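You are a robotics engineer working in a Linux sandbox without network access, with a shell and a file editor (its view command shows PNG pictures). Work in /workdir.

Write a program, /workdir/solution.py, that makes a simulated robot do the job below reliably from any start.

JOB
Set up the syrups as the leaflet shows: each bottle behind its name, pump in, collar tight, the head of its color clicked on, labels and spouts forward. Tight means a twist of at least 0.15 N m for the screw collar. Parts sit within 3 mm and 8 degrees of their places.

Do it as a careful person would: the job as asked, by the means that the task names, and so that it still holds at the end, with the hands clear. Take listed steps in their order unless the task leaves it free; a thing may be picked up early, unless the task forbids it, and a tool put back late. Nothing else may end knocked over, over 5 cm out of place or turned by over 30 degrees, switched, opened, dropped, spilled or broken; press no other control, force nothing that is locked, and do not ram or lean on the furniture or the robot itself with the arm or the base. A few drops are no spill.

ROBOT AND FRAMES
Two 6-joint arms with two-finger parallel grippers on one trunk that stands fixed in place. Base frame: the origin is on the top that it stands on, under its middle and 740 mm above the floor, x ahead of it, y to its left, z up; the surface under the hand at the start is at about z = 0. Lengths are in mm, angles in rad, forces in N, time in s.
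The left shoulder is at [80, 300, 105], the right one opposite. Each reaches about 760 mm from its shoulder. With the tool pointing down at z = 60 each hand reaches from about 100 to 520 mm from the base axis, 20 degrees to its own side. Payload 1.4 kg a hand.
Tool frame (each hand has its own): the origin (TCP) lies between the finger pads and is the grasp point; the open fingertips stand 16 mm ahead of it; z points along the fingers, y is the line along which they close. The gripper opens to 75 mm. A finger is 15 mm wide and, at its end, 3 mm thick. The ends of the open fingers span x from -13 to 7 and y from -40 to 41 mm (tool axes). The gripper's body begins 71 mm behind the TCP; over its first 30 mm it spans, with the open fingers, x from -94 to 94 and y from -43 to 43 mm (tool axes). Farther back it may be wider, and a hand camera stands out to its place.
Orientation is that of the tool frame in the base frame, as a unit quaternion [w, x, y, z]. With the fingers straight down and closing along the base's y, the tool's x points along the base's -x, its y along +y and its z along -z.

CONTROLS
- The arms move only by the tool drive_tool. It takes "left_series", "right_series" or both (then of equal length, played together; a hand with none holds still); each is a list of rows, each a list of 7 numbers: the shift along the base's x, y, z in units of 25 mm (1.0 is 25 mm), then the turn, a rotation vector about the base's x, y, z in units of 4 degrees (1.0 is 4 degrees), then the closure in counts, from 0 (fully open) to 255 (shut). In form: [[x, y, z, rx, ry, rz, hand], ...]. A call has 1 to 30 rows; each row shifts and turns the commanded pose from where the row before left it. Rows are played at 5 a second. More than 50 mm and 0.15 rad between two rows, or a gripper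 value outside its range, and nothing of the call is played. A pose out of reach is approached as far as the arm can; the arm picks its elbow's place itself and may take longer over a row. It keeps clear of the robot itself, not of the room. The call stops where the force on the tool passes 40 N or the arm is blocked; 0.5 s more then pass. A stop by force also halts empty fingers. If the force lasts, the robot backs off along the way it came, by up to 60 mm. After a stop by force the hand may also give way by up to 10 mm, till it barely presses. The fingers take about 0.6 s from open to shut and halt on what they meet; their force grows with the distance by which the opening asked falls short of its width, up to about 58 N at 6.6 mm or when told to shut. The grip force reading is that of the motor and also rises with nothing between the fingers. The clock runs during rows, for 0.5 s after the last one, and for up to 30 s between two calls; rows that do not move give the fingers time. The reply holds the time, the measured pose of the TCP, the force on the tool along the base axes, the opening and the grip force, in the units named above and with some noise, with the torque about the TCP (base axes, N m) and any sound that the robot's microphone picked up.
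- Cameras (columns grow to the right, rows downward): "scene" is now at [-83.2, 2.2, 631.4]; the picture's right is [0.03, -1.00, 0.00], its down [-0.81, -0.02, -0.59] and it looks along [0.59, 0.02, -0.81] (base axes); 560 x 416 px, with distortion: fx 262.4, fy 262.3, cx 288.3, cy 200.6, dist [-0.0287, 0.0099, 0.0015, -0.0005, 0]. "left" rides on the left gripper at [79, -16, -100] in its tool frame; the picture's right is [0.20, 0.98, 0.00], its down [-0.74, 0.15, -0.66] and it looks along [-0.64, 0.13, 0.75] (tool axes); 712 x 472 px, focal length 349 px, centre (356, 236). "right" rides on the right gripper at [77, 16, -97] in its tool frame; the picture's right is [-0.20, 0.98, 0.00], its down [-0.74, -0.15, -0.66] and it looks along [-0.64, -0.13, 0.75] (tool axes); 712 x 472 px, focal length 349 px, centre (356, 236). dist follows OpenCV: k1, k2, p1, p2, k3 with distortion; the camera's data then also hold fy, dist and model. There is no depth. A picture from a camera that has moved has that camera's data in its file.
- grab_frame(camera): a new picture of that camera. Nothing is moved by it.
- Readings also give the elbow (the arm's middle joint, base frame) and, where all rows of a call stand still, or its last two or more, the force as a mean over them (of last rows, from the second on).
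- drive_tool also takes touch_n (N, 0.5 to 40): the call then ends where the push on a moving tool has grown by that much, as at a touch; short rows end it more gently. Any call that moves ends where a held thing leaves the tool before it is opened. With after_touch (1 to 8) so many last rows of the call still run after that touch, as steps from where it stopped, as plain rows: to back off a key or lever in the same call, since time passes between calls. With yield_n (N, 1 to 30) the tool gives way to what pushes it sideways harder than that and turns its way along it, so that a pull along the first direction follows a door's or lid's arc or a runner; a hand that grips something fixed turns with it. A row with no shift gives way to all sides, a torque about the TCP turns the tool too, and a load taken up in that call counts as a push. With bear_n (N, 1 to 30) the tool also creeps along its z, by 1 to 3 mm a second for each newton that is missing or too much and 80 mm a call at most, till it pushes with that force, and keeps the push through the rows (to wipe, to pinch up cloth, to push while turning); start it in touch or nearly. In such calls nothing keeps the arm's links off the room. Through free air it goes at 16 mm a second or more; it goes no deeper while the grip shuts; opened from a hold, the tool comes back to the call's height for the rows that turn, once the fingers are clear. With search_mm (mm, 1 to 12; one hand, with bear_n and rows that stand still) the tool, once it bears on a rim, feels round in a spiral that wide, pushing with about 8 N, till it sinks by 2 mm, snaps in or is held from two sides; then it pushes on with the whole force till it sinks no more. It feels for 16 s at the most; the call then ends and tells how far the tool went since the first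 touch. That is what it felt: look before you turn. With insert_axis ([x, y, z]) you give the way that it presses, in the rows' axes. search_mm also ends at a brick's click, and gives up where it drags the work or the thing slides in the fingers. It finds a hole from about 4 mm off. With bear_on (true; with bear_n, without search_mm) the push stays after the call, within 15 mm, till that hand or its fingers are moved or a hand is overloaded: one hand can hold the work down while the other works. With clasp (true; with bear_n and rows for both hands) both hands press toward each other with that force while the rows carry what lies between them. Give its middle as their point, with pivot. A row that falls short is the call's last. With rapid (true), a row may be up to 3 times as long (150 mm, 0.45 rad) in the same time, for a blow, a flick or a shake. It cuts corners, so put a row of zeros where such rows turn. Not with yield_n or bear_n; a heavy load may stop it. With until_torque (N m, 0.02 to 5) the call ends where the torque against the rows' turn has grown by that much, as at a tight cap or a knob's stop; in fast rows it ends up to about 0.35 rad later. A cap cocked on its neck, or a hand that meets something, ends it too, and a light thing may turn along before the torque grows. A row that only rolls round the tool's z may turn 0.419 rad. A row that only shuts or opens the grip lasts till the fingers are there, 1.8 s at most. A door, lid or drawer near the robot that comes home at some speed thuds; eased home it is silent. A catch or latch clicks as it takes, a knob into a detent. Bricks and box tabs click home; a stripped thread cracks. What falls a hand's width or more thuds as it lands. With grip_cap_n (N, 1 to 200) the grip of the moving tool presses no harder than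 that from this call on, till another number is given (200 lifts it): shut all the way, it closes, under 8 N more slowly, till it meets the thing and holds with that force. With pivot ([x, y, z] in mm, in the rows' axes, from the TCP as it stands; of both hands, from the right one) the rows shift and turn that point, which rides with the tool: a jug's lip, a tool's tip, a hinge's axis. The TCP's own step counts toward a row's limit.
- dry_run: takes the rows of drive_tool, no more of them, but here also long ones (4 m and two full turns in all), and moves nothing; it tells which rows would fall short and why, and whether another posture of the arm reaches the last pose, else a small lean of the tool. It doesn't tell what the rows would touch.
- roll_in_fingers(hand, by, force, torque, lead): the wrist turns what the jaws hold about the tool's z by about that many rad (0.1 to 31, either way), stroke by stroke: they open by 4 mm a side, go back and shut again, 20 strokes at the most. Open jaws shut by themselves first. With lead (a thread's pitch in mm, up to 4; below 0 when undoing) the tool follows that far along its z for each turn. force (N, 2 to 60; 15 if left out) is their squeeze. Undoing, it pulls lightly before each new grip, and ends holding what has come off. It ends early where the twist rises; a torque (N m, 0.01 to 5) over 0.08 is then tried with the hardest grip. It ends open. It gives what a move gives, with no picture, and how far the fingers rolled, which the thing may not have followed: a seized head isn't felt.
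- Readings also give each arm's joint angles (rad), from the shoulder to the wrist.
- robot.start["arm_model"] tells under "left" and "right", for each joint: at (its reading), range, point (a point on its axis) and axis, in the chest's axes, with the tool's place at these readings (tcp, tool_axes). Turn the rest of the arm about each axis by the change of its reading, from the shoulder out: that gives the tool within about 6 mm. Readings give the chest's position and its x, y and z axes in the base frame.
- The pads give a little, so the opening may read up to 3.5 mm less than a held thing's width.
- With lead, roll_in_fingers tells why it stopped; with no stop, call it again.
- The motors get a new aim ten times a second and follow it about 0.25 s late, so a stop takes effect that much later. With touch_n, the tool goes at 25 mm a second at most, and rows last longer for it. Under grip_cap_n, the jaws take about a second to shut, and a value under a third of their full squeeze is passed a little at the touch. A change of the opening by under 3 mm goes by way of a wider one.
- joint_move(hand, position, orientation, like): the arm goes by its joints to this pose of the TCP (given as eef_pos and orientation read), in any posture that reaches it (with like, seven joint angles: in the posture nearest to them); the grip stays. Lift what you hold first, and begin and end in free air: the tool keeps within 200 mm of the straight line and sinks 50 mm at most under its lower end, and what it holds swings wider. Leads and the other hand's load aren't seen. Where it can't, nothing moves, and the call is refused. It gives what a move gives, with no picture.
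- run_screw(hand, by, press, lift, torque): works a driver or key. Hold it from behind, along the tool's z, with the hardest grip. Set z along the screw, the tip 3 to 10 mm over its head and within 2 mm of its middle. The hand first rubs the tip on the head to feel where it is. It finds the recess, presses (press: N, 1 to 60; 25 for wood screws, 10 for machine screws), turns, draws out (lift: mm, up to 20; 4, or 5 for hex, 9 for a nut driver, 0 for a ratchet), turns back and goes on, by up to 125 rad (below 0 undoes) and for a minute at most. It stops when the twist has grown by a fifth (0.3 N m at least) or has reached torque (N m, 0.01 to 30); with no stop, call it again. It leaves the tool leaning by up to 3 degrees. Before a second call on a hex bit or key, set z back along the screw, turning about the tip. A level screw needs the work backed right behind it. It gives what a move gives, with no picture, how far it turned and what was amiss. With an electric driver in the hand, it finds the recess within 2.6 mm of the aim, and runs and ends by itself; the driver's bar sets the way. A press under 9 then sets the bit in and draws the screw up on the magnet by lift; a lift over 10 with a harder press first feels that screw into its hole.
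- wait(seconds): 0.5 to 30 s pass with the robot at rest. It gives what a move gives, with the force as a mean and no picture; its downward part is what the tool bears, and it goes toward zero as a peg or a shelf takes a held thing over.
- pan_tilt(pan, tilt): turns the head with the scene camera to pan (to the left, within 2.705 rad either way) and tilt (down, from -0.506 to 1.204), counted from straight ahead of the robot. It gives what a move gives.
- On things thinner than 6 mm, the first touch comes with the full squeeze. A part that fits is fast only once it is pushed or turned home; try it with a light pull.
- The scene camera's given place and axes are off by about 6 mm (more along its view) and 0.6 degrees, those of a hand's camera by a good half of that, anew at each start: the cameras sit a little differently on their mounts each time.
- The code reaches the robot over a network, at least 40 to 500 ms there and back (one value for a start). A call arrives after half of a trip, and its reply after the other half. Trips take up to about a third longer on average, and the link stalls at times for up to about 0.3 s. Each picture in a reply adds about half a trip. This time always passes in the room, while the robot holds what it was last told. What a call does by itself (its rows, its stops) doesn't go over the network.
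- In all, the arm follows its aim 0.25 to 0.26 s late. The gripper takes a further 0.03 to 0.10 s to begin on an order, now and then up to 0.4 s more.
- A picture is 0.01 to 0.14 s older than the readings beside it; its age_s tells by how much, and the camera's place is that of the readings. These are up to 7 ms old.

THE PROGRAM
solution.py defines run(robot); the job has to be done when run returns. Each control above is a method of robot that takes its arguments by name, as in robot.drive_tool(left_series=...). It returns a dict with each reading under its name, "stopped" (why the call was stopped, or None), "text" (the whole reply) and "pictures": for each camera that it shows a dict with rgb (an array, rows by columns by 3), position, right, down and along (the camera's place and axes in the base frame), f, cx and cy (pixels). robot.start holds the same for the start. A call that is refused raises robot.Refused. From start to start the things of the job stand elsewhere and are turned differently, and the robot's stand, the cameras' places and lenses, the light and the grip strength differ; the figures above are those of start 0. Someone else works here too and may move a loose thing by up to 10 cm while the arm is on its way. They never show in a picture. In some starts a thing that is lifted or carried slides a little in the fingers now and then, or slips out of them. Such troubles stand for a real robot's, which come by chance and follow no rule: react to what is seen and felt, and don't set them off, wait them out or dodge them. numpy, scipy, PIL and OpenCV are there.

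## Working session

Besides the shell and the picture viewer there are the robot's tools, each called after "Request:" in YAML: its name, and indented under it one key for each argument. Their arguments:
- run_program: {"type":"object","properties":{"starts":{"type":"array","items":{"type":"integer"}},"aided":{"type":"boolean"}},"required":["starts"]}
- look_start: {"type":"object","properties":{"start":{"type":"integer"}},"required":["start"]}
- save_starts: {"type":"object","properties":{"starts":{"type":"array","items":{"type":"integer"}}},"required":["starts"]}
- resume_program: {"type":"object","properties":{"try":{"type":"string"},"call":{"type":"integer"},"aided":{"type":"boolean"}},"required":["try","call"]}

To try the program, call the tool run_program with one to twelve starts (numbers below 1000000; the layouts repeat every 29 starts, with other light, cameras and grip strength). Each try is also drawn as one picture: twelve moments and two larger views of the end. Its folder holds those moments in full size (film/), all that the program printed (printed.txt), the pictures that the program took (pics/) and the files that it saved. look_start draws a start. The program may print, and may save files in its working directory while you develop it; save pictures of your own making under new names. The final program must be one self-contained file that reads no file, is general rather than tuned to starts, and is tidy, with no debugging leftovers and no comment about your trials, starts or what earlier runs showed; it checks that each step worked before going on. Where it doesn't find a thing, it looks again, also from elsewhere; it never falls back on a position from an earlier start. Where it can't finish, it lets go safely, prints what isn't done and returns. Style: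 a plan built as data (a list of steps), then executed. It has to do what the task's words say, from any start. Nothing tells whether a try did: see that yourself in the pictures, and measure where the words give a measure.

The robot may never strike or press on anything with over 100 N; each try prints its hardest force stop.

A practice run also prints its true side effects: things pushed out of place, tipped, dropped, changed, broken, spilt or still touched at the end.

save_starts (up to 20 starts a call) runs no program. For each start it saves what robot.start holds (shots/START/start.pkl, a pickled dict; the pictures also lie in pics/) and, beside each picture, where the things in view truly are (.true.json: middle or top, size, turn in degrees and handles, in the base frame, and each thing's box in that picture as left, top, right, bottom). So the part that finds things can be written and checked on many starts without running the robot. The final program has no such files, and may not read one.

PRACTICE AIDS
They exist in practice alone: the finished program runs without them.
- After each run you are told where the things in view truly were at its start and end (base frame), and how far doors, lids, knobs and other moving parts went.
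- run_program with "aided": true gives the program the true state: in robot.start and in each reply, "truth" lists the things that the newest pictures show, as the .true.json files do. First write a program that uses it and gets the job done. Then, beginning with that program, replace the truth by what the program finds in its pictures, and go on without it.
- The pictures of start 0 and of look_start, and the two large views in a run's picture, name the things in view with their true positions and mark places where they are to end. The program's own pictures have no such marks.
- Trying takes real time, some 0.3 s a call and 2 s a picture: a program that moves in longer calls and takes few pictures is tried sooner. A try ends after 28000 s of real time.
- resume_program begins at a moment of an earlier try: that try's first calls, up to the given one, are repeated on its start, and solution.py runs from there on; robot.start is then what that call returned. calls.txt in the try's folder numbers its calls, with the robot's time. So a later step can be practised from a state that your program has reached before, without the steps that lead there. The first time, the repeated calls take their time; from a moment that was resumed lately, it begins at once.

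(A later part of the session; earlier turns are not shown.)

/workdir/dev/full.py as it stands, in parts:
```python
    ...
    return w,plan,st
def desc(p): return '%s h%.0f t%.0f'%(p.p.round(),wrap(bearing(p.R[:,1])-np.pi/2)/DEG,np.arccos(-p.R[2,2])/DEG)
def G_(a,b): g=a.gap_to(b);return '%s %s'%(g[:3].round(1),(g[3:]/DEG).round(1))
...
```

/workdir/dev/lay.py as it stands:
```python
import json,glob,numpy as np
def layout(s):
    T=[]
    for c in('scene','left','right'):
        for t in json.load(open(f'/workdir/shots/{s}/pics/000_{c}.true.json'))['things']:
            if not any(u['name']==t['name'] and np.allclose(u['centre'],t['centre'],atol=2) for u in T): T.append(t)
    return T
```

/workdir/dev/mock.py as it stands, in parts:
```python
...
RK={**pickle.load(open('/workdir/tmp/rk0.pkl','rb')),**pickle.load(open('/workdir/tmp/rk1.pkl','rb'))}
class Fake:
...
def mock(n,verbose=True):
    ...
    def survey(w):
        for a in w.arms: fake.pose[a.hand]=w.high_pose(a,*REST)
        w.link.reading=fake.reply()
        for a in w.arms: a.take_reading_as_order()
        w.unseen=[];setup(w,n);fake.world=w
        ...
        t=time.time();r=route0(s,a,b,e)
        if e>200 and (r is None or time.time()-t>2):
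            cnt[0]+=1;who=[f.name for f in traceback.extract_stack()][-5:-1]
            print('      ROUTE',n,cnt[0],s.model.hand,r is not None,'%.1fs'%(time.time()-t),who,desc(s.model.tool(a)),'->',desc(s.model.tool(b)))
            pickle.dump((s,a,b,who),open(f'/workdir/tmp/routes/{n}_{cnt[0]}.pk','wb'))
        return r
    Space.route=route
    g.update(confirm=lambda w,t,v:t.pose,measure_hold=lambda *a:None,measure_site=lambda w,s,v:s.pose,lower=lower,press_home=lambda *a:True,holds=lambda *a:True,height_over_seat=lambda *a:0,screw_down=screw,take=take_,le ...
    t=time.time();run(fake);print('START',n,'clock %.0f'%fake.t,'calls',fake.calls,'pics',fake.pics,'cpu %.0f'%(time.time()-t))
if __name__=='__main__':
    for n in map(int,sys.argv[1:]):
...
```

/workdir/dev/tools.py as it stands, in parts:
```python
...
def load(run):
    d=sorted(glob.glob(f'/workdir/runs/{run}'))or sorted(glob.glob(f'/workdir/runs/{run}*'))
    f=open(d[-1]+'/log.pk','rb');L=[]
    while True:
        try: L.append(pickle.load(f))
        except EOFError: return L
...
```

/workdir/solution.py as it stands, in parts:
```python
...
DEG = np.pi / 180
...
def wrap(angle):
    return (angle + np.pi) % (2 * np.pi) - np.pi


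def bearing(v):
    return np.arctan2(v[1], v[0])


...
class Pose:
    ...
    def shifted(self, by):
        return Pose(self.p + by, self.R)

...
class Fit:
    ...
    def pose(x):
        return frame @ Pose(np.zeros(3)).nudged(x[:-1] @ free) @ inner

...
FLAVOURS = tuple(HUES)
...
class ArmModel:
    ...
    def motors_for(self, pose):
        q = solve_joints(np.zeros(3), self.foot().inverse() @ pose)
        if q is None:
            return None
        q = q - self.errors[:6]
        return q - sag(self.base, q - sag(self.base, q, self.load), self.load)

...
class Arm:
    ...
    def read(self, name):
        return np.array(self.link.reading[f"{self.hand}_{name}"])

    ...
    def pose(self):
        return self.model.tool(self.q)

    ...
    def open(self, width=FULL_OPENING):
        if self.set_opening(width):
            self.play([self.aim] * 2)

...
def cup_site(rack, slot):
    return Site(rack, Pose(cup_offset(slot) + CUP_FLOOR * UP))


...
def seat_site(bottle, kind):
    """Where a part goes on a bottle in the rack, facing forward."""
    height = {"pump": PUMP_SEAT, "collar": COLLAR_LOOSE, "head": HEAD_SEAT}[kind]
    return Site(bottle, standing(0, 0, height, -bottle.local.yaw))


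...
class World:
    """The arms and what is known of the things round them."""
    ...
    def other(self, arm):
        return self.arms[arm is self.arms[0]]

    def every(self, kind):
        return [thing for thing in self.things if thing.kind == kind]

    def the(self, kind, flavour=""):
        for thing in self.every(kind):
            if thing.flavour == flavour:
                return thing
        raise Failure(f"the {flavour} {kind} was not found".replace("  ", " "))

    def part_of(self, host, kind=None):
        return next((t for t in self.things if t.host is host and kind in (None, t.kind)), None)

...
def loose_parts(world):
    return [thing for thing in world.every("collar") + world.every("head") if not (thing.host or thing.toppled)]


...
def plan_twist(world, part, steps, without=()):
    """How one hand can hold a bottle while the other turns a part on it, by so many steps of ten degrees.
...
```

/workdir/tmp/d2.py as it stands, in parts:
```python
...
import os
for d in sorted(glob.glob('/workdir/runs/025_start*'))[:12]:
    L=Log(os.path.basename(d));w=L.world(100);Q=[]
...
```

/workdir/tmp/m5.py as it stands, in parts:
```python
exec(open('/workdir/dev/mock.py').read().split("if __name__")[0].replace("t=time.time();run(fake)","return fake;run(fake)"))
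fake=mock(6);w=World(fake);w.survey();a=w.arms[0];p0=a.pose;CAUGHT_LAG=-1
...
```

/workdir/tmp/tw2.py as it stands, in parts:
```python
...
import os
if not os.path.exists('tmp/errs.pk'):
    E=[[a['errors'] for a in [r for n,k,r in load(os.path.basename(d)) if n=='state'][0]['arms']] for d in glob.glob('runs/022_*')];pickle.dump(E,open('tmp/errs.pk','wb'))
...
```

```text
truly, at the start (base frame, mm): lemon syrup bottle middle [626.0, 370.0, 78.0], turned -100.0 degrees; syrup pump middle [526.0, -316.0, 94.0], turned -93.0 degrees; raspberry syrup bottle middle [385.0, 301.0, 78.0], turned -120.0 degrees; syrup pump middle [524.0, -366.0, 94.0], turned -93.0 degrees; mint syrup bottle middle [485.0, 134.0, 78.0], turned -93.0 degrees; syrup pump middle [521.0, -416.0, 94.0], turned -93.0 degrees; lavender syrup bottle middle [374.0, 204.0, 78.0], turned -100.0 degrees; syrup pump middle [518.0, -465.0, 94.0], turned -93.0 degrees; screw collar middle [313.0, -266.0, 10.0], turned -95.0 degrees; pump head middle [211.0, -61.0, 12.0], turned -102.0 degrees; screw collar middle [285.0, -209.0, 10.0], turned -101.0 degrees; pump head middle [188.0, 126.0, 12.0], turned -152.0 degrees; screw collar middle [388.0, -254.0, 10.0], turned -70.0 degrees; pump head middle [263.0, -128.0, 12.0], turned -69.0 degrees; pump head middle [257.0, 52.0, 12.0], turned -38.0 degrees; drying stand middle [522.0, -391.0, 68.0], turned -93.0 degrees
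truly, at the end (base frame, mm): lemon syrup bottle middle [384.0, 81.0, 94.0], turned -89.0 degrees; syrup pump middle [385.0, -160.0, 130.0], turned -63.0 degrees; raspberry syrup bottle middle [384.0, 0.0, 94.0], turned -89.0 degrees; syrup pump middle [384.0, -82.0, 130.0], turned -56.0 degrees; mint syrup bottle middle [384.0, -81.0, 94.0], turned -89.0 degrees; syrup pump middle [384.0, 0.0, 130.0], turned -48.0 degrees; lavender syrup bottle middle [385.0, -161.0, 94.0], turned -91.0 degrees; syrup pump middle [384.0, 80.0, 130.0], turned -35.0 degrees; screw collar middle [384.0, -81.0, 168.0], turned -75.0 degrees; pump head middle [370.0, 79.0, 215.0], turned -89.0 degrees; screw collar middle [384.0, 81.0, 168.0], turned -101.0 degrees; pump head middle [370.0, 0.0, 215.0], turned -90.0 degrees; screw collar middle [384.0, 0.0, 168.0], turned -40.0 degrees; pump head middle [370.0, -82.0, 215.0], turned -90.0 degrees; screw collar middle [385.0, -161.0, 168.0], turned -38.0 degrees; pump head middle [371.0, -160.0, 216.0], turned -90.0 degrees
Done: move cornered parts into the open.
Done: stand the lavender bottle behind its name.
Done: stand the mint bottle behind its name.
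Done: stand the raspberry bottle behind its name.
Done: stand the lemon bottle behind its name.
Done: turn the lavender label forward.
Done: turn the mint label forward.
Done: turn the raspberry label forward.
Done: turn the lemon label forward.
Done: put a pump into the lavender bottle.
Done: put a pump into the mint bottle.
Done: put a pump into the raspberry bottle.
Done: put a pump into the lemon bottle.
Done: slip a collar over the lavender pump.
Done: slip a collar over the mint pump.
Done: slip a collar over the raspberry pump.
Done: slip a collar over the lemon pump.
Done: screw the lavender collar tight.
Done: screw the mint collar tight.
Done: screw the raspberry collar tight.
Done: screw the lemon collar tight.
Done: bring the lavender label back to the front.
Done: bring the mint label back to the front.
Done: bring the raspberry label back to the front.
Done: bring the lemon label back to the front.
Done: click the lavender head on.
Done: click the mint head on.
Done: click the raspberry head on.
Done: click the lemon head on.
Done: see that the lavender spout and label face forward.
Done: see that the mint spout and label face forward.
Done: see that the raspberry spout and label face forward.
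Done: see that the lemon spout and label face forward.
All four syrups are set up.

start 607: the program ran to its end; ended at 2256 s after 1231 calls; force stops 0; side effects: none; picture: runs/031_start607/film.png
truly, at the start (base frame, mm): lemon syrup bottle middle [381.0, 354.0, 78.0], turned -49.0 degrees; syrup pump middle [522.0, -320.0, 94.0], turned -88.0 degrees; raspberry syrup bottle middle [563.0, 289.0, 78.0], turned -115.0 degrees; syrup pump middle [524.0, -370.0, 94.0], turned -88.0 degrees; mint syrup bottle middle [488.0, 139.0, 78.0], turned -87.0 degrees; syrup pump middle [526.0, -420.0, 94.0], turned -88.0 degrees; lavender syrup bottle middle [343.0, 193.0, 78.0], turned -89.0 degrees; syrup pump middle [528.0, -470.0, 94.0], turned -88.0 degrees; screw collar middle [477.0, -145.0, 10.0], turned -60.0 degrees; pump head middle [254.0, -82.0, 12.0], turned -45.0 degrees; screw collar middle [347.0, -253.0, 10.0], turned -67.0 degrees; pump head middle [268.0, 63.0, 12.0], turned 87.0 degrees; screw collar middle [266.0, -330.0, 10.0], turned -59.0 degrees; pump head middle [258.0, -228.0, 12.0], turned -34.0 degrees; screw collar middle [424.0, -335.0, 10.0], turned -83.0 degrees; pump head middle [232.0, -6.0, 12.0], turned 42.0 degrees
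truly, at the end (base frame, mm): lemon syrup bottle middle [384.0, 79.0, 94.0], turned -89.0 degrees; syrup pump middle [385.0, -161.0, 130.0], turned -62.0 degrees; raspberry syrup bottle middle [384.0, -1.0, 94.0], turned -89.0 degrees; syrup pump middle [384.0, -81.0, 130.0], turned -48.0 degrees; mint syrup bottle middle [385.0, -81.0, 94.0], turned -88.0 degrees; syrup pump middle [384.0, -1.0, 130.0], turned -38.0 degrees; lavender syrup bottle middle [384.0, -161.0, 94.0], turned -91.0 degrees; syrup pump middle [383.0, 78.0, 130.0], turned -34.0 degrees; screw collar middle [384.0, 79.0, 168.0], turned -94.0 degrees; pump head middle [369.0, 78.0, 215.0], turned -90.0 degrees; screw collar middle [385.0, -81.0, 168.0], turned -83.0 degrees; pump head middle [371.0, -1.0, 216.0], turned -89.0 degrees; screw collar middle [384.0, -1.0, 168.0], turned 15.0 degrees; pump head middle [370.0, -81.0, 215.0], turned -90.0 degrees; screw collar middle [384.0, -161.0, 168.0], turned -70.0 degrees; pump head middle [371.0, -161.0, 215.0], turned -90.0 degrees
Done: move cornered parts into the open.
Done: stand the lavender bottle behind its name.
Done: stand the mint bottle behind its name.
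Done: stand the raspberry bottle behind its name.
Done: stand the lemon bottle behind its name.
Done: turn the lavender label forward.
Done: turn the mint label forward.
Done: turn the raspberry label forward.
Done: turn the lemon label forward.
Done: put a pump into the lavender bottle.
Done: put a pump into the mint bottle.
Done: put a pump into the raspberry bottle.
Done: put a pump into the lemon bottle.
Done: slip a collar over the lavender pump.
Done: slip a collar over the mint pump.
Done: slip a collar over the raspberry pump.
Done: slip a collar over the lemon pump.
Done: screw the lavender collar tight.
Done: screw the mint collar tight.
Done: screw the raspberry collar tight.
Done: screw the lemon collar tight.
Done: bring the lavender label back to the front.
Done: bring the mint label back to the front.
Done: bring the raspberry label back to the front.
Done: bring the lemon label back to the front.
Done: click the lavender head on.
Done: click the mint head on.
Done: click the raspberry head on.
Done: click the lemon head on.
Done: see that the lavender spout and label face forward.
Done: see that the mint spout and label face forward.
Done: see that the raspberry spout and label face forward.
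Done: see that the lemon spout and label face forward.
All four syrups are set up.

start 585: the simulator could not run this start; take another

start 591: the program ran to its end; ended at 2020 s after 1200 calls; force stops 0; side effects: none; picture: runs/031_start591/film.png
truly, at the start (base frame, mm): lemon syrup bottle middle [308.0, 346.0, 78.0], turned 165.0 degrees; syrup pump middle [403.0, -379.0, 94.0], turned -81.0 degrees; raspberry syrup bottle middle [291.0, 220.0, 78.0], turned -126.0 degrees; syrup pump middle [411.0, -428.0, 94.0], turned -81.0 degrees; mint syrup bottle middle [386.0, 20.0, 78.0], turned -104.0 degrees; syrup pump middle [419.0, -477.0, 94.0], turned -81.0 degrees; lavender syrup bottle middle [267.0, 127.0, 78.0], turned -109.0 degrees; syrup pump middle [426.0, -527.0, 94.0], turned -81.0 degrees; screw collar middle [309.0, -363.0, 10.0], turned -76.0 degrees; pump head middle [167.0, -166.0, 12.0], turned -78.0 degrees; pump head middle [117.0, -25.0, 12.0], turned -94.0 degrees; screw collar middle [305.0, -482.0, 10.0], turned -83.0 degrees; pump head middle [172.0, -279.0, 12.0], turned -16.0 degrees; pump head middle [140.0, -114.0, 12.0], turned -93.0 degrees; pump rack middle [275.0, -140.0, 22.0], turned -90.0 degrees; drying stand middle [415.0, -453.0, 68.0], turned -81.0 degrees
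truly, at the end (base frame, mm): lemon syrup bottle middle [284.0, -20.0, 94.0], turned -89.0 degrees; syrup pump middle [285.0, -259.0, 130.0], turned -58.0 degrees; raspberry syrup bottle middle [284.0, -101.0, 94.0], turned -92.0 degrees; syrup pump middle [285.0, -180.0, 130.0], turned -31.0 degrees; mint syrup bottle middle [285.0, -181.0, 94.0], turned -91.0 degrees; syrup pump middle [284.0, -101.0, 130.0], turned -11.0 degrees; lavender syrup bottle middle [285.0, -259.0, 94.0], turned -89.0 degrees; syrup pump middle [283.0, -20.0, 130.0], turned 1.0 degrees; screw collar middle [284.0, -101.0, 168.0], turned -62.0 degrees; pump head middle [269.0, -20.0, 215.0], turned -91.0 degrees; screw collar middle [284.0, -20.0, 168.0], turned 149.0 degrees; pump head middle [270.0, -101.0, 215.0], turned -90.0 degrees; screw collar middle [285.0, -259.0, 174.0], turned -34.0 degrees; pump head middle [271.0, -180.0, 214.0], turned -91.0 degrees; screw collar middle [285.0, -181.0, 168.0], turned -65.0 degrees; pump head middle [365.0, 197.0, 12.0], turned -89.0 degrees
into the raspberry bottle.
Done: put a pump into the lemon bottle.
Done: slip a collar over the lavender pump.
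Done: slip a collar over the mint pump.
Done: slip a collar over the raspberry pump.
The collar has been moved.
Could not slip a collar over the lemon pump: things have been moved.
Done: slip a collar over the lemon pump.
Could not screw the lavender collar tight: the hands cannot both get at the lavender bottle.
Done: screw the mint collar tight.
Done: screw the raspberry collar tight.
Done: screw the lemon collar tight.
Could not screw the lavender collar tight: the hands cannot both get at the lavender bottle.
Could not screw the lavender collar tight: the hands cannot both get at the lavender bottle.
Could not screw the lavender collar tight: the hands cannot both get at the lavender bottle.
Could not screw the lavender collar tight: the hands cannot both get at the lavender bottle.
Done: bring the lavender label back to the front.
Done: bring the mint label back to the front.
Done: bring the raspberry label back to the front.
Done: bring the lemon label back to the front.
Could not click the lavender head on: the collar of the lavender bottle is not tight.
Could not click the mint head on: the right arm was stopped: it cannot reach a pose.
Done: click the raspberry head on.
Done: click the lemon head on.
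Could not click the lavender head on: the collar of the lavender bottle is not tight.
Done: click the mint head on.
Could not click the lavender head on: the collar of the lavender bottle is not tight.
Could not click the lavender head on: the collar of the lavender bottle is not tight.
Could not click the lavender head on: the collar of the lavender bottle is not tight.
Could not see that the lavender spout and label face forward: the lavender bottle has no head.
Done: see that the mint spout and label face forward.
Done: see that the raspberry spout and label face forward.
Done: see that the lemon spout and label face forward.
Could not see that the lavender spout and label face forward: the lavender bottle has no head.
Could not see that the lavender spout and label face forward: the lavender bottle has no head.
Could not see that the lavender spout and label face forward: the lavender bottle has no head.
Could not see that the lavender spout and label face forward: the lavender bottle has no head.
Not done: screw the lavender collar tight.
Not done: click the lavender head on.
Not done: see that the lavender spout and label face forward.

start 599: the program ran to its end; ended at 2186 s after 1233 calls; force stops 0; side effects: none; picture: runs/031_start599/film.png
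truly, at the start (base frame, mm): lemon syrup bottle middle [332.0, 314.0, 78.0], turned -86.0 degrees; syrup pump middle [537.0, -292.0, 94.0], turned -105.0 degrees; raspberry syrup bottle middle [470.0, 285.0, 78.0], turned -72.0 degrees; syrup pump middle [524.0, -340.0, 94.0], turned -105.0 degrees; mint syrup bottle middle [427.0, 77.0, 78.0], turned -78.0 degrees; syrup pump middle [511.0, -388.0, 94.0], turned -105.0 degrees; lavender syrup bottle middle [349.0, 189.0, 78.0], turned -113.0 degrees; syrup pump middle [497.0, -436.0, 94.0], turned -105.0 degrees; screw collar middle [406.0, -290.0, 10.0], turned -93.0 degrees; pump head middle [179.0, -72.0, 12.0], turned -113.0 degrees; screw collar middle [292.0, -289.0, 10.0], turned -106.0 degrees; pump head middle [154.0, 2.0, 12.0], turned -97.0 degrees; screw collar middle [402.0, -415.0, 10.0], turned 134.0 degrees; pump head middle [175.0, -216.0, 12.0], turned 74.0 degrees; screw collar middle [404.0, -492.0, 10.0], turned -112.0 degrees; pump head middle [233.0, 18.0, 12.0], turned 66.0 degrees
truly, at the end (base frame, mm): lemon syrup bottle middle [334.0, 79.0, 94.0], turned -94.0 degrees; syrup pump middle [334.0, 79.0, 130.0], turned -76.0 degrees; raspberry syrup bottle middle [335.0, -1.0, 94.0], turned -91.0 degrees; syrup pump middle [335.0, -1.0, 130.0], turned -68.0 degrees; mint syrup bottle middle [334.0, -79.0, 94.0], turned -89.0 degrees; syrup pump middle [334.0, -79.0, 130.0], turned -74.0 degrees; lavender syrup bottle middle [335.0, -161.0, 94.0], turned -92.0 degrees; syrup pump middle [335.0, -161.0, 130.0], turned -65.0 degrees; screw collar middle [335.0, -1.0, 168.0], turned -36.0 degrees; pump head middle [320.0, 79.0, 215.0], turned -90.0 degrees; screw collar middle [334.0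, 79.0, 168.0], turned -94.0 degrees; pump head middle [321.0, -1.0, 215.0], turned -90.0 degrees; screw collar middle [334.0, -79.0, 168.0], turned -167.0 degrees; pump head middle [320.0, -79.0, 215.0], turned -90.0 degrees; screw collar middle [335.0, -161.0, 168.0], turned -67.0 degrees; pump head middle [321.0, -161.0, 215.0], turned -90.0 degrees
Done: move cornered parts into the open.
Done: stand the lavender bottle behind its name.
Done: stand the mint bottle behind its name.
Done: stand the raspberry bottle behind its name.
Done: stand the lemon bottle behind its name.
Done: turn the lavender label forward.
Done: turn the mint label forward.
Done: turn the raspberry label forward.
Done: turn the lemon label forward.
Done: put a pump into the lavender bottle.
Done: put a pump into the mint bottle.
Done: put a pump into the raspberry bottle.
Done: put a pump into the lemon bottle.
Done: slip a collar over the lavender pump.
Done: slip a collar over the mint pump.
Done: slip a collar over the raspberry pump.
Done: slip a collar over the lemon pump.
Done: screw the lavender collar tight.
Done: screw the mint collar tight.
Done: screw the raspberry collar tight.
Done: screw the lemon collar tight.
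Done: bring the lavender label back to the front.
Done: bring the mint label back to the front.
Done: bring the raspberry label back to the front.
Done: bring the lemon label back to the front.
Done: click the lavender head on.
Done: click the mint head on.
Done: click the raspberry head on.
Done: click the lemon head on.
Done: see that the lavender spout and label face forward.
Done: see that the mint spout and label face forward.
Done: see that the raspberry spout and label face forward.
Done: see that the lemon spout and label face forward.
All four syrups are set up.

start 584: the program ran to its end; ended at 2200 s after 1280 calls; force stops 0; side effects: none; picture: runs/031_start584/film.png
truly, at the start (base frame, mm): lemon syrup bottle middle [347.0, 466.0, 78.0], turned 166.0 degrees; syrup pump middle [471.0, -207.0, 94.0], turned -109.0 degrees; raspberry syrup bottle middle [447.0, 383.0, 78.0], turned -69.0 degrees; syrup pump middle [455.0, -254.0, 94.0], turned -109.0 degrees; mint syrup bottle middle [396.0, 239.0, 78.0], turned -84.0 degrees; syrup pump middle [438.0, -301.0, 94.0], turned -109.0 degrees; lavender syrup bottle middle [229.0, 313.0, 78.0], turned -60.0 degrees; syrup pump middle [422.0, -349.0, 94.0], turned -109.0 degrees; screw collar middle [371.0, -50.0, 10.0], turned -106.0 degrees; pump head middle [130.0, 15.0, 12.0], turned -100.0 degrees; screw collar middle [270.0, -231.0, 10.0], turned -108.0 degrees; pump head middle [160.0, 186.0, 12.0], turned -125.0 degrees; screw collar middle [233.0, -300.0, 10.0], turned -73.0 degrees; pump head middle [132.0, -90.0, 12.0], turned -89.0 degrees; screw collar middle [330.0, -282.0, 10.0], turned 2.0 degrees; pump head middle [158.0, 80.0, 12.0], turned -85.0 degrees
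truly, at the end (base frame, mm): lemon syrup bottle middle [284.0, 179.0, 94.0], turned -88.0 degrees; syrup pump middle [284.0, 179.0, 130.0], turned -88.0 degrees; raspberry syrup bottle middle [285.0, 99.0, 94.0], turned -87.0 degrees; syrup pump middle [284.0, 99.0, 130.0], turned -51.0 degrees; mint syrup bottle middle [284.0, 19.0, 94.0], turned -91.0 degrees; syrup pump middle [284.0, 20.0, 130.0], turned -51.0 degrees; lavender syrup bottle middle [284.0, -59.0, 94.0], turned -90.0 degrees; syrup pump middle [284.0, -60.0, 130.0], turned -48.0 degrees; screw collar middle [285.0, 99.0, 168.0], turned -32.0 degrees; pump head middle [270.0, 179.0, 215.0], turned -90.0 degrees; screw collar middle [284.0, 19.0, 168.0], turned -43.0 degrees; pump head middle [270.0, 98.0, 214.0], turned -87.0 degrees; screw collar middle [284.0, 179.0, 168.0], turned -47.0 degrees; pump head middle [270.0, 20.0, 215.0], turned -90.0 degrees; screw collar middle [284.0, -59.0, 168.0], turned 40.0 degrees; pump head middle [270.0, -59.0, 215.0], turned -90.0 degrees
Done: move cornered parts into the open.
Done: stand the lavender bottle behind its name.
Done: stand the mint bottle behind its name.
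Done: stand the raspberry bottle behind its name.
Done: stand the lemon bottle behind its name.
Done: turn the lavender label forward.
Done: turn the mint label forward.
Done: turn the raspberry label forward.
Done: turn the lemon label forward.
Done: put a pump into the lavender bottle.
Done: put a pump into the mint bottle.
Done: put a pump into the raspberry bottle.
Done: put a pump into the lemon bottle.
Done: slip a collar over the lavender pump.
Done: slip a collar over the mint pump.
Done: slip a collar over the raspberry pump.
Done: slip a collar over the lemon pump.
Done: screw the lavender collar tight.
Done: screw the mint collar tight.
Done: screw the raspberry collar tight.
Done: screw the lemon collar tight.
Done: bring the lavender label back to the front.
Done: bring the mint label back to the front.
Done: bring the raspberry label back to the front.
Done: bring the lemon label back to the front.
Done: click the lavender head on.
Done: click the mint head on.
Done: click the raspberry head on.
Done: click the lemon head on.
Done: see that the lavender spout and label face forward.
Done: see that the mint spout and label face forward.
Done: see that the raspberry spout and label face forward.
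Done: see that the lemon spout and label face forward.
All four syrups are set up.

start 580: the program ran to its end; ended at 2328 s after 1187 calls; force stops 0; side effects: none; picture: runs/031_start580/film.png
truly, at the start (base frame, mm): lemon syrup bottle middle [402.0, 411.0, 78.0], turned -87.0 degrees; syrup pump middle [476.0, -253.0, 94.0], turned -61.0 degrees; raspberry syrup bottle middle [473.0, 334.0, 78.0], turned -112.0 degrees; syrup pump middle [501.0, -296.0, 94.0], turned -61.0 degrees; mint syrup bottle middle [447.0, 219.0, 78.0], turned -87.0 degrees; syrup pump middle [525.0, -340.0, 94.0], turned -61.0 degrees; lavender syrup bottle middle [332.0, 252.0, 78.0], turned 129.0 degrees; syrup pump middle [550.0, -383.0, 94.0], turned -61.0 degrees; screw collar middle [215.0, -112.0, 10.0], turned -125.0 degrees; pump head middle [160.0, 4.0, 12.0], turned -93.0 degrees; screw collar middle [429.0, -160.0, 10.0], turned -122.0 degrees; pump head middle [173.0, 114.0, 12.0], turned 135.0 degrees; screw collar middle [380.0, -304.0, 10.0], turned -56.0 degrees; pump head middle [205.0, -181.0, 12.0], turned 3.0 degrees; screw collar middle [313.0, -440.0, 10.0], turned -109.0 degrees; pump head middle [223.0, 26.0, 12.0], turned 6.0 degrees
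truly, at the end (base frame, mm): lemon syrup bottle middle [334.0, 129.0, 94.0], turned -91.0 degrees; syrup pump middle [334.0, -111.0, 130.0], turned -31.0 degrees; raspberry syrup bottle middle [334.0, 49.0, 94.0], turned -90.0 degrees; syrup pump middle [335.0, -30.0, 130.0], turned -16.0 degrees; mint syrup bottle middle [334.0, -30.0, 94.0], turned -90.0 degrees; syrup pump middle [334.0, 49.0, 130.0], turned -16.0 degrees; lavender syrup bottle middle [333.0, -111.0, 94.0], turned -93.0 degrees; syrup pump middle [334.0, 128.0, 130.0], turned -17.0 degrees; screw collar middle [334.0, 49.0, 168.0], turned -162.0 degrees; pump head middle [320.0, 128.0, 215.0], turned -90.0 degrees; screw collar middle [334.0, 129.0, 168.0], turned -96.0 degrees; pump head middle [320.0, 49.0, 215.0], turned -90.0 degrees; screw collar middle [333.0, -111.0, 168.0], turned -30.0 degrees; pump head middle [321.0, -30.0, 215.0], turned -90.0 degrees; screw collar middle [334.0, -30.0, 168.0], turned -41.0 degrees; pump head middle [320.0, -111.0, 215.0], turned -90.0 degrees
Done: move cornered parts into the open.
Done: stand the lavender bottle behind its name.
Done: stand the mint bottle behind its name.
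Done: stand the raspberry bottle behind its name.
Done: stand the lemon bottle behind its name.
Done: turn the lavender label forward.
Done: turn the mint label forward.
Done: turn the raspberry label forward.
Done: turn the lemon label forward.
Done: put a pump into the lavender bottle.
Done: put a pump into the mint bottle.
Done: put a pump into the raspberry bottle.
Done: put a pump into the lemon bottle.
Done: slip a collar over the lavender pump.
Done: slip a collar over the mint pump.
Done: slip a collar over the raspberry pump.
Done: slip a collar over the lemon pump.
Done: screw the lavender collar tight.
Done: screw the mint collar tight.
Done: screw the raspberry collar tight.
Done: screw the lemon collar tight.
Done: bring the lavender label back to the front.
Done: bring the mint label back to the front.
Done: bring the raspberry label back to the front.
Done: bring the lemon label back to the front.
Done: click the lavender head on.
Done: click the mint head on.
Done: click the raspberry head on.
Done: click the lemon head on.
Done: see that the lavender spout and label face forward.
Done: see that the mint spout and label face forward.
Done: see that the raspberry spout and label face forward.
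Done: see that the lemon spout and label face forward.
All four syrups are set up.

start 590: the program ran to its end; ended at 1962 s after 1164 calls; force stops 0; side effects: none; picture: runs/031_start590/film.png
truly, at the start (base frame, mm): lemon syrup bottle middle [463.0, 418.0, 78.0], turned -70.0 degrees; syrup pump middle [553.0, -292.0, 94.0], turned -82.0 degrees; raspberry syrup bottle middle [444.0, 290.0, 78.0], turned -98.0 degrees; syrup pump middle [559.0, -341.0, 94.0], turned -82.0 degrees; mint syrup bottle middle [496.0, 174.0, 78.0], turned -97.0 degrees; syrup pump middle [566.0, -391.0, 94.0], turned -82.0 degrees; lavender syrup bottle middle [376.0, 194.0, 78.0], turned -74.0 degrees; syrup pump middle [573.0, -440.0, 94.0], turned -82.0 degrees; screw collar middle [341.0, -260.0, 10.0], turned -64.0 degrees; pump head middle [241.0, -42.0, 12.0], turned -136.0 degrees; screw collar middle [456.0, -289.0, 10.0], turned -67.0 degrees; pump head middle [272.0, 147.0, 12.0], turned -171.0 degrees; screw collar middle [345.0, -331.0, 10.0], turned -100.0 degrees; pump head middle [252.0, -150.0, 12.0], turned -125.0 degrees; pump head middle [264.0, 73.0, 12.0], turned 159.0 degrees; drying stand middle [563.0, -366.0, 68.0], turned -82.0 degrees
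truly, at the end (base frame, mm): lemon syrup bottle middle [384.0, 80.0, 94.0], turned -92.0 degrees; syrup pump middle [385.0, -160.0, 130.0], turned -62.0 degrees; raspberry syrup bottle middle [383.0, -1.0, 94.0], turned -87.0 degrees; syrup pump middle [384.0, -81.0, 130.0], turned -44.0 degrees; mint syrup bottle middle [384.0, -81.0, 94.0], turned -91.0 degrees; syrup pump middle [384.0, -1.0, 130.0], turned -41.0 degrees; lavender syrup bottle middle [385.0, -161.0, 94.0], turned -89.0 degrees; syrup pump middle [385.0, 80.0, 130.0], turned -42.0 degrees; screw collar middle [383.0, -1.0, 168.0], turned -29.0 degrees; pump head middle [371.0, 80.0, 215.0], turned -89.0 degrees; screw collar middle [385.0, -161.0, 168.0], turned -61.0 degrees; pump head middle [369.0, -2.0, 215.0], turned -89.0 degrees; screw collar middle [384.0, -81.0, 168.0], turned -142.0 degrees; pump head middle [370.0, -81.0, 215.0], turned -91.0 degrees; screw collar middle [384.0, 80.0, 168.0], turned -9.0 degrees; pump head middle [371.0, -160.0, 216.0], turned -90.0 degrees
Done: move cornered parts into the open.
Done: stand the lavender bottle behind its name.
Done: stand the mint bottle behind its name.
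Done: stand the raspberry bottle behind its name.
Done: stand the lemon bottle behind its name.
Done: turn the lavender label forward.
Done: turn the mint label forward.
Done: turn the raspberry label forward.
Done: turn the lemon label forward.
Done: put a pump into the lavender bottle.
Done: put a pump into the mint bottle.
Done: put a pump into the raspberry bottle.
Done: put a pump into the lemon bottle.
Done: slip a collar over the lavender pump.
Done: slip a collar over the mint pump.
Done: slip a collar over the raspberry pump.
Done: slip a collar over the lemon pump.
Done: screw the lavender collar tight.
Done: screw the mint collar tight.
Done: screw the raspberry collar tight.
Done: screw the lemon collar tight.
Done: bring the lavender label back to the front.
Done: bring the mint label back to the front.
Done: bring the raspberry label back to the front.
Done: bring the lemon label back to the front.
Done: click the lavender head on.
Done: click the mint head on.
Done: click the raspberry head on.
Done: click the lemon head on.
Done: see that the lavender spout and label face forward.
Done: see that the mint spout and label face forward.
Done: see that the raspberry spout and label face forward.
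Done: see that the lemon spout and label face forward.
All four syrups are set up.

start 603: the program ran to its end; ended at 2470 s after 1253 calls; force stops 0; side effects: none; picture: runs/031_start603/film.png
truly, at the start (base frame, mm): lemon syrup bottle middle [545.0, 329.0, 78.0], turned 164.0 degrees; syrup pump middle [447.0, -311.0, 94.0], turned -77.0 degrees; raspberry syrup bottle middle [356.0, 267.0, 78.0], turned -120.0 degrees; syrup pump middle [457.0, -361.0, 94.0], turned -77.0 degrees; mint syrup bottle middle [438.0, 193.0, 78.0], turned -76.0 degrees; syrup pump middle [469.0, -409.0, 94.0], turned -77.0 degrees; lavender syrup bottle middle [243.0, 209.0, 78.0], turned -117.0 degrees; syrup pump middle [480.0, -458.0, 94.0], turned -77.0 degrees; screw collar middle [441.0, -165.0, 10.0], turned -2.0 degrees; pump head middle [190.0, -89.0, 12.0], turned -88.0 degrees; screw collar middle [236.0, -284.0, 10.0], turned -125.0 degrees; pump head middle [324.0, 184.0, 12.0], turned 108.0 degrees; screw collar middle [303.0, -335.0, 10.0], turned -59.0 degrees; pump head middle [185.0, -171.0, 12.0], turned -64.0 degrees; screw collar middle [212.0, -349.0, 10.0], turned -86.0 degrees; pump head middle [212.0, 34.0, 12.0], turned -127.0 degrees
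truly, at the end (base frame, mm): lemon syrup bottle middle [335.0, 81.0, 94.0], turned -92.0 degrees; syrup pump middle [335.0, -160.0, 130.0], turned -41.0 degrees; raspberry syrup bottle middle [335.0, -1.0, 94.0], turned -89.0 degrees; syrup pump middle [335.0, -79.0, 130.0], turned -37.0 degrees; mint syrup bottle middle [335.0, -79.0, 94.0], turned -89.0 degrees; syrup pump middle [335.0, -1.0, 130.0], turned -29.0 degrees; lavender syrup bottle middle [335.0, -159.0, 94.0], turned -91.0 degrees; syrup pump middle [335.0, 81.0, 130.0], turned -31.0 degrees; screw collar middle [335.0, -79.0, 168.0], turned -55.0 degrees; pump head middle [321.0, 81.0, 215.0], turned -89.0 degrees; screw collar middle [335.0, -1.0, 168.0], turned -146.0 degrees; pump head middle [321.0, 0.0, 215.0], turned -90.0 degrees; screw collar middle [335.0, -159.0, 168.0], turned -28.0 degrees; pump head middle [321.0, -80.0, 215.0], turned -89.0 degrees; screw collar middle [335.0, 81.0, 168.0], turned 20.0 degrees; pump head middle [321.0, -160.0, 215.0], turned -90.0 degrees
Done: move cornered parts into the open.
Done: stand the lavender bottle behind its name.
Could not stand the mint bottle behind its name: the grip was lost.
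Done: stand the raspberry bottle behind its name.
Done: stand the lemon bottle behind its name.
Done: stand the mint bottle behind its name.
Done: turn the lavender label forward.
Done: turn the mint label forward.
Done: turn the raspberry label forward.
Done: turn the lemon label forward.
Done: put a pump into the lavender bottle.
Done: put a pump into the mint bottle.
Done: put a pump into the raspberry bottle.
Done: put a pump into the lemon bottle.
Done: slip a collar over the lavender pump.
Done: slip a collar over the mint pump.
Done: slip a collar over the raspberry pump.
Done: slip a collar over the lemon pump.
Done: screw the lavender collar tight.
Could not screw the mint collar tight: the left arm was stopped: it cannot reach a pose.
Done: screw the raspberry collar tight.
Done: screw the lemon collar tight.
Done: screw the mint collar tight.
Done: bring the lavender label back to the front.
Done: bring the mint label back to the front.
Done: bring the raspberry label back to the front.
Done: bring the lemon label back to the front.
The lavender head has been moved.
Could not click the lavender head on: things have been moved.
Done: click the mint head on.
Done: click the raspberry head on.
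Done: click the lemon head on.
Done: click the lavender head on.
Done: see that the lavender spout and label face forward.
Done: see that the mint spout and label face forward.
Done: see that the raspberry spout and label face forward.
Done: see that the lemon spout and label face forward.
All four syrups are set up.
```

```bash
cd /workdir; cp solution.py tmp/solution_031.py; cat > tmp/m6.py <<'E'
import glob
exec(open('/workdir/dev/mock.py').read().split("if __name__")[0].replace("t=time.time();run(fake)","return fake;run(fake)"))
import os
def desc(p): return '%s h%.0f t%.0f'%(p.p.round(),wrap(bearing(p.R[:,1])-np.pi/2)/DEG,np.arccos(-p.R[2,2])/DEG)
if not os.path.exists('tmp/errs.pk'):
    E=[]
    for run in sorted(glob.glob('runs/030_start*')+glob.glob('runs/025_start*')):
        try: S=[r for n,k,r in load(run[5:]) if n=='state'][0]
        except Exception: continue
        n=int(run.split('start')[1])%29;rk=[t for t in S['things'] if t['kind']=='rack'][0]
        E.append(([a['errors'] for a in S['arms']],rk['local'][0][:2]-np.array(RK[n][0][:2])))
    pickle.dump(E,open('tmp/errs.pk','wb'))
E=pickle.load(open('tmp/errs.pk','rb'))
def build(n,e):
    fake=mock(n);w=World(fake)
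    for a,x in zip(w.arms,e[0]): a.model.errors=x.copy()
    w.survey();rack=w.the('rack')
    for t in w.things:
        if t.host is None: t.pose=t.pose.shifted(np.r_[e[1],0])
    for i,b in enumerate(w.every('bottle')):
        b.site=cup_site(rack,FLAVOURS.index(b.flavour))
        for kk in ('pump','collar'): w.every(kk)[i].site=seat_site(b,kk)
    return w
if __name__=='__main__':
    if sys.argv[1]=='0': print({n:tuple(np.round(np.array(RK[n][0][:2])/5)*5) for n in RK if RK[n][0][0]<350},len(E))
    for i in range(int(sys.argv[1]),len(E),2):
        w=build(11,E[i]);c=w.part_of(w.the('bottle','lavender'),'collar');p=plan_twist(w,c,-12,loose_parts(w))
        print(i,E[i][1].round(),(E[i][0][0][:6]/DEG).round(1),p and (p[0].hand,desc(p[1]),round(p[2]/DEG),desc(p[3]),(w.other(p[0]).model.motors_for(p[3])/DEG).round()),flush=True)
E
OMP_NUM_THREADS=1 python tmp/m6.py 99; (OMP_NUM_THREADS=1 python tmp/m6.py 0 > tmp/o1.txt 2>&1 & OMP_NUM_THREADS=1 python tmp/m6.py 1 > tmp/o2.txt 2>&1; wait); cat tmp/o1.txt tmp/o2.txt | sed 's/np.float64//g;s/  */ /g' | cut -c1-700 | head -30
```

```text
{0: ((335.0), (10.0)), 2: ((335.0), (60.0)), 4: ((280.0), (60.0)), 6: ((280.0), (-45.0)), 12: ((285.0), (15.0)), 20: ((280.0), (-40.0)), 24: ((335.0), (-40.0)), 5: ((330.0), (-45.0)), 11: ((280.0), (-150.0)), 17: ((325.0), (-85.0)), 19: ((330.0), (-40.0)), 23: ((330.0), (-35.0))} 10
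Traceback (most recent call last):
 File "/workdir/tmp/m6.py", line 27, in <module>
 w=build(11,E[i]);c=w.part_of(w.the('bottle','lavender'),'collar');p=plan_twist(w,c,-12,loose_parts(w))
 File "/workdir/tmp/m6.py", line 17, in build
 w.survey();rack=w.the('rack')
 ~~~~~~~~^^
 File "<string>", line 51, in survey
 File "/workdir/src/60_world.py", line 117, in high_pose
 return leaned_to_reach(arm.model, tool_pose(point, arm.side * (angle + heading) * DEG, tilt * DEG))
 File "/workdir/src/45_space.py", line 126, in leaned_to_reach
 if joint_room(model.motors_for(leaned)) > room:
 ~~~~~~~~~~~~~~~~^^^^^^^^
 File "/workdir/src/40_calib.py", line 51, in motors_for
 q = solve_joints(np.zeros(3), self.foot().inverse() @ pose)
 ~~~~~~~~~^^
 File "/workdir/src/40_calib.py", line 32, in foot
 return Pose(self.base).nudged((self.errors if errors is None else errors)[6:12])
 ~~~~~~~~~~~~~~~~~~~~~~~~~~~~~~~~~~~~~~~~~~~^^^^^^
IndexError: invalid index to scalar variable.
Traceback (most recent call last):
 File "/workdir/tmp/m6.py", line 27, in <module>
 w=build(11,E[i]);c=w.part_of(w.the('bottle','lavender'),'collar');p=plan_twist(w,c,-12,loose_parts(w))
 File "/workdir/tmp/m6.py", line 17, in build
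 w.survey();rack=w.the('rack')
 ~~~~~~~~^^
 File "<string>", line 51, in survey
 File "/workdir/src/60_world.py", line 117, in high_pose
 return leaned_to_reach(arm.model, tool_pose(point, arm.side * (angle + heading) * DEG, tilt * DEG))
 File "/workdir/src/45_space.py", line 126, in leaned_to_reach
```

View /workdir/runs/031_start591/film.png

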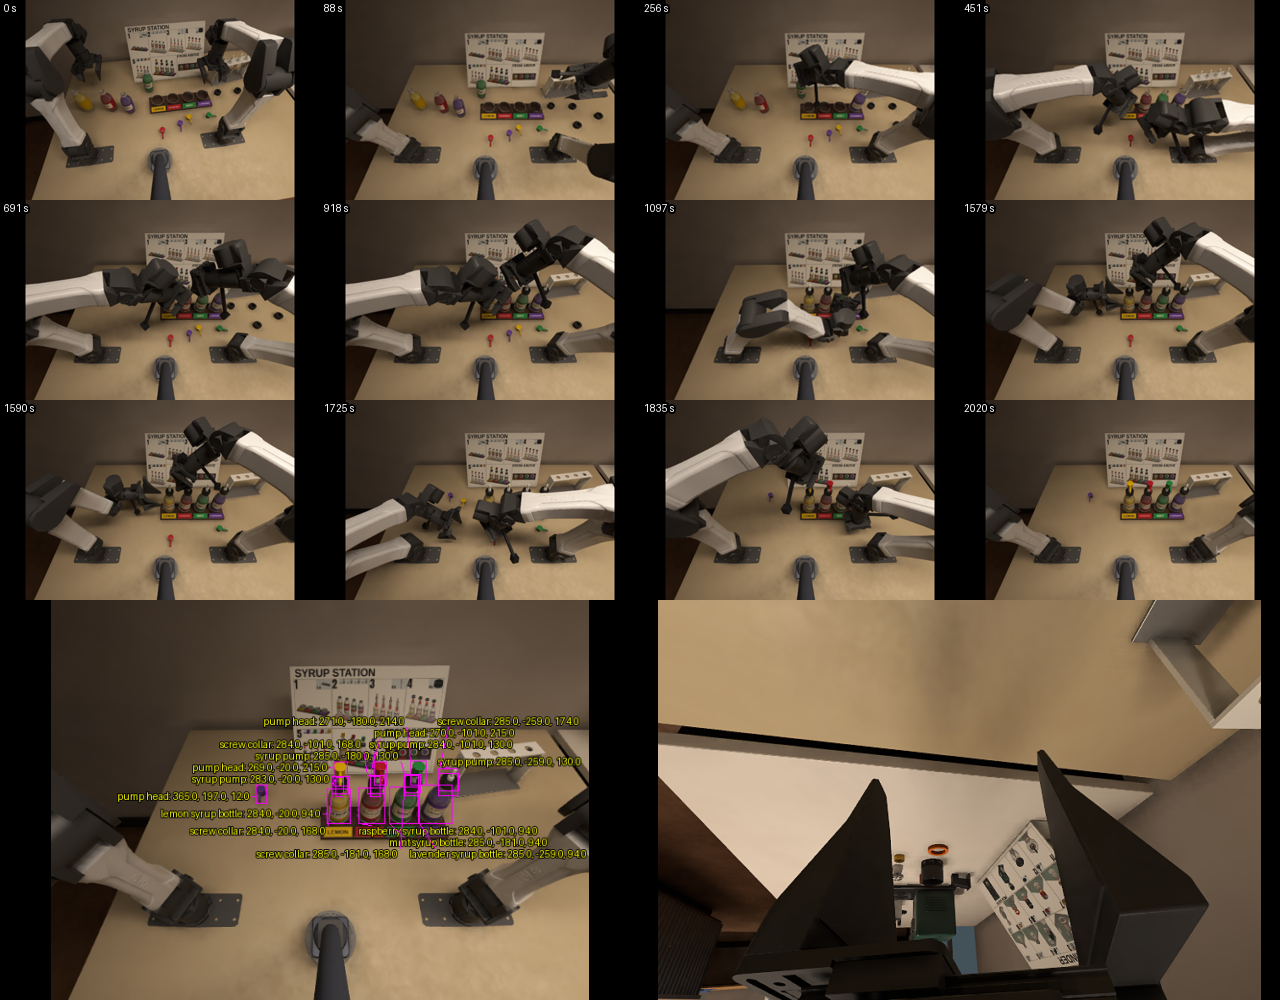

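```bash
cd /workdir && cmp solution.py tmp/solution_031.py && echo same && wc -l solution.py src/* && grep -n "def plan_twist" -A110 src/70_handling.py
```

```text
same
  2849 solution.py
   227 src/10_base.py
   275 src/20_view.py
   125 src/30_shapes.py
   229 src/40_calib.py
   229 src/45_space.py
   184 src/50_arm.py
   281 src/55_things.py
   393 src/60_world.py
   627 src/70_handling.py
   279 src/80_job.py
  5698 total
530:def plan_twist(world, part, steps, without=()):
531-    """How one hand can hold a bottle while the other turns a part on it, by so many steps of ten degrees.
532-
533-    Gives the turning arm, its first grasp, the angle of a stroke, and the other hand's pose; or None."""
534-    bottle = part.host
535-    tilts, solids, front = GRIPS[part.kind].tilts, world.solids(without), bottle.host.pose.yaw
536-    site = Site(bottle, standing(0, 0, COLLAR_LOOSE - TWIST_DEPTH)) if part.kind == "collar" else part.site
537-    strains = grasp_strains(world, part, site, lifted=False)
538-    best, least = None, np.inf
539-    for a, arm in enumerate(world.arms):
540-        holder = world.other(arm)
541-        space = world.workspace(holder, solids, HOLD_OPENING)
542-        grasps = {(t, h): site.pose @ grasp(part.kind, HEADINGS[h], tilts[t])
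543-                  for t, h in np.argwhere(strains[a] < np.inf)}
544-        bodies = {index: np.vstack([arm.spheres(pose, TWIST_OPENING) for pose in visit(tool)[:2]])
545-                  for index, tool in grasps.items()}
546-        for heading, tilt, height in itertools.product(range(-96, 97, 8), (76, 83, 90, 95), (86, 101, 111)):
547-            hold = tool_pose(bottle.pose(height * UP), front + heading * DEG, tilt * DEG)
548-            hold = backed(hold, 2)
549-            strain = space.strain([hold, backed(hold, HOLD_APPROACH), backed(hold, HOLD_APPROACH / 2)])
550-            if strain == np.inf:
551-                continue
552-            spheres, beside = holder.spheres(hold, 54), strains[a].copy()
553-            for index, body in bodies.items():
554-                gap = arm_gaps(body, spheres).min()
555-                beside[index] += 4 * np.exp(-gap / 6) if gap > 9 else np.inf
556-            cost, index, stroke = best_sweep(beside, steps, 0.2, 3)
557-            if cost + strain < least:
558-                best, least = (arm, grasps[index], stroke * 10 * DEG, hold), cost + strain
559-    return best
560-
561-
562-def twist_on_bottle(world, bottle, plan, work):
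563-    """Hold a bottle with one hand while the other does some work from its first grasp."""
564-    arm, first, stroke, hold = plan
565-    holder, planned = world.other(arm), bottle.pose.p
566-    world.make_room(holder, [hold])
567-    holder.open(HOLD_OPENING)
568-    world.travel(holder, backed(hold, HOLD_APPROACH))
569-    holder.settle(hold.shifted(confirm(world, bottle, [world.look(holder)]).p - planned), 1.2, step=10)
570-    if abs(holder.shut(GRIP_FORCE) - 2 * BOTTLE_RADIUS) > 6:
571-        raise Missing(bottle)
572-    arm.open(TWIST_OPENING)
573-    world.travel(arm, backed(first, APPROACH), False)
574-    seen = world.sighted(world.with_riders(bottle), [world.look(each) for each in world.arms]) or bottle.pose
575-    first = first.shifted(np.clip(seen.p - planned, -6, 6) * (1, 1, 0))
576-    arm.settle(first, 1.5, step=12)
577-    work(arm, first, stroke)
578-    arm.line(backed(arm.aim, APPROACH), 12)
579-    world.make_room(holder, [backed(hold, HOLD_APPROACH)], 10)
580-    holder.open(HOLD_OPENING)
581-    holder.line(backed(holder.aim, HOLD_APPROACH), 12)
582-
583-
584-def swivel(head, angle, arm, first, stroke):
585-    """Turn a head on its stem, as far toward an angle as one stroke goes."""
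586-    angle, axis = np.clip(angle, -abs(stroke), abs(stroke)), head.pose.p
587-    arm.shut(SPIN_GRIP)
588-    if not holds(arm, head):
589-        raise Missing(head)
590-    swing(arm, arm.aim.swung(angle, axis), axis)
591-    arm.settle(first.swung(angle, axis), 3.0, tries=1)
592-    arm.open(TWIST_OPENING)
593-    head.pose = head.pose.swung(angle, axis)
594-
595-
596-def screw_down(collar, arm, first, stroke):
597-    """Spin a collar down in whole strokes, then in short steps until it takes a firm twist from two grips."""
598-    axis, lead, idle = collar.pose.p, arm.aim.p - arm.pose.p, []
599-
600-    def twist(angle, force):
601-        swing(arm, first.swung(angle, axis).shifted(lead / 2), axis, 0, grip_cap_n=force)
602-        if not holds(arm, collar):
603-            raise Missing(collar)
604-        idle.append(arm.read("ft_torque")[2])
605-        return idle[-1] - np.clip(np.median(idle), 0.05, 0.2) > TIGHT_TWIST
606-
607-    firm = False
608-    while collar.screwed < WHOLE_THREAD:
609-        was_firm, angle = firm, 0.0
610-        steps = [stroke] if collar.screwed - stroke < FREE_THREAD and not firm else (
611-            [-5 * DEG] * 5 if firm else [stroke / round(stroke / (-11 * DEG))] * round(stroke / (-11 * DEG)))
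612-        for step in steps:
613-            angle, collar.screwed = angle + step, collar.screwed - step
614-            firm = twist(angle, SPIN_GRIP if step == stroke else TWIST_GRIP)
615-            if firm:
616-                break
617-        swing(arm, first.shifted(lead), axis, TWIST_OPENING)
618-        if firm and was_firm:
619-            return
620-        miss = first.p - arm.pose.p
621-        lead = np.clip(lead + 0.5 * miss, -6, 6)
622-        if norm(miss) > 3.5:
623-            arm.line(first.shifted(lead))
624-    collar.screwed = FREE_THREAD
625-    raise Failure("the collar turns without getting tight")
626-
627-
```

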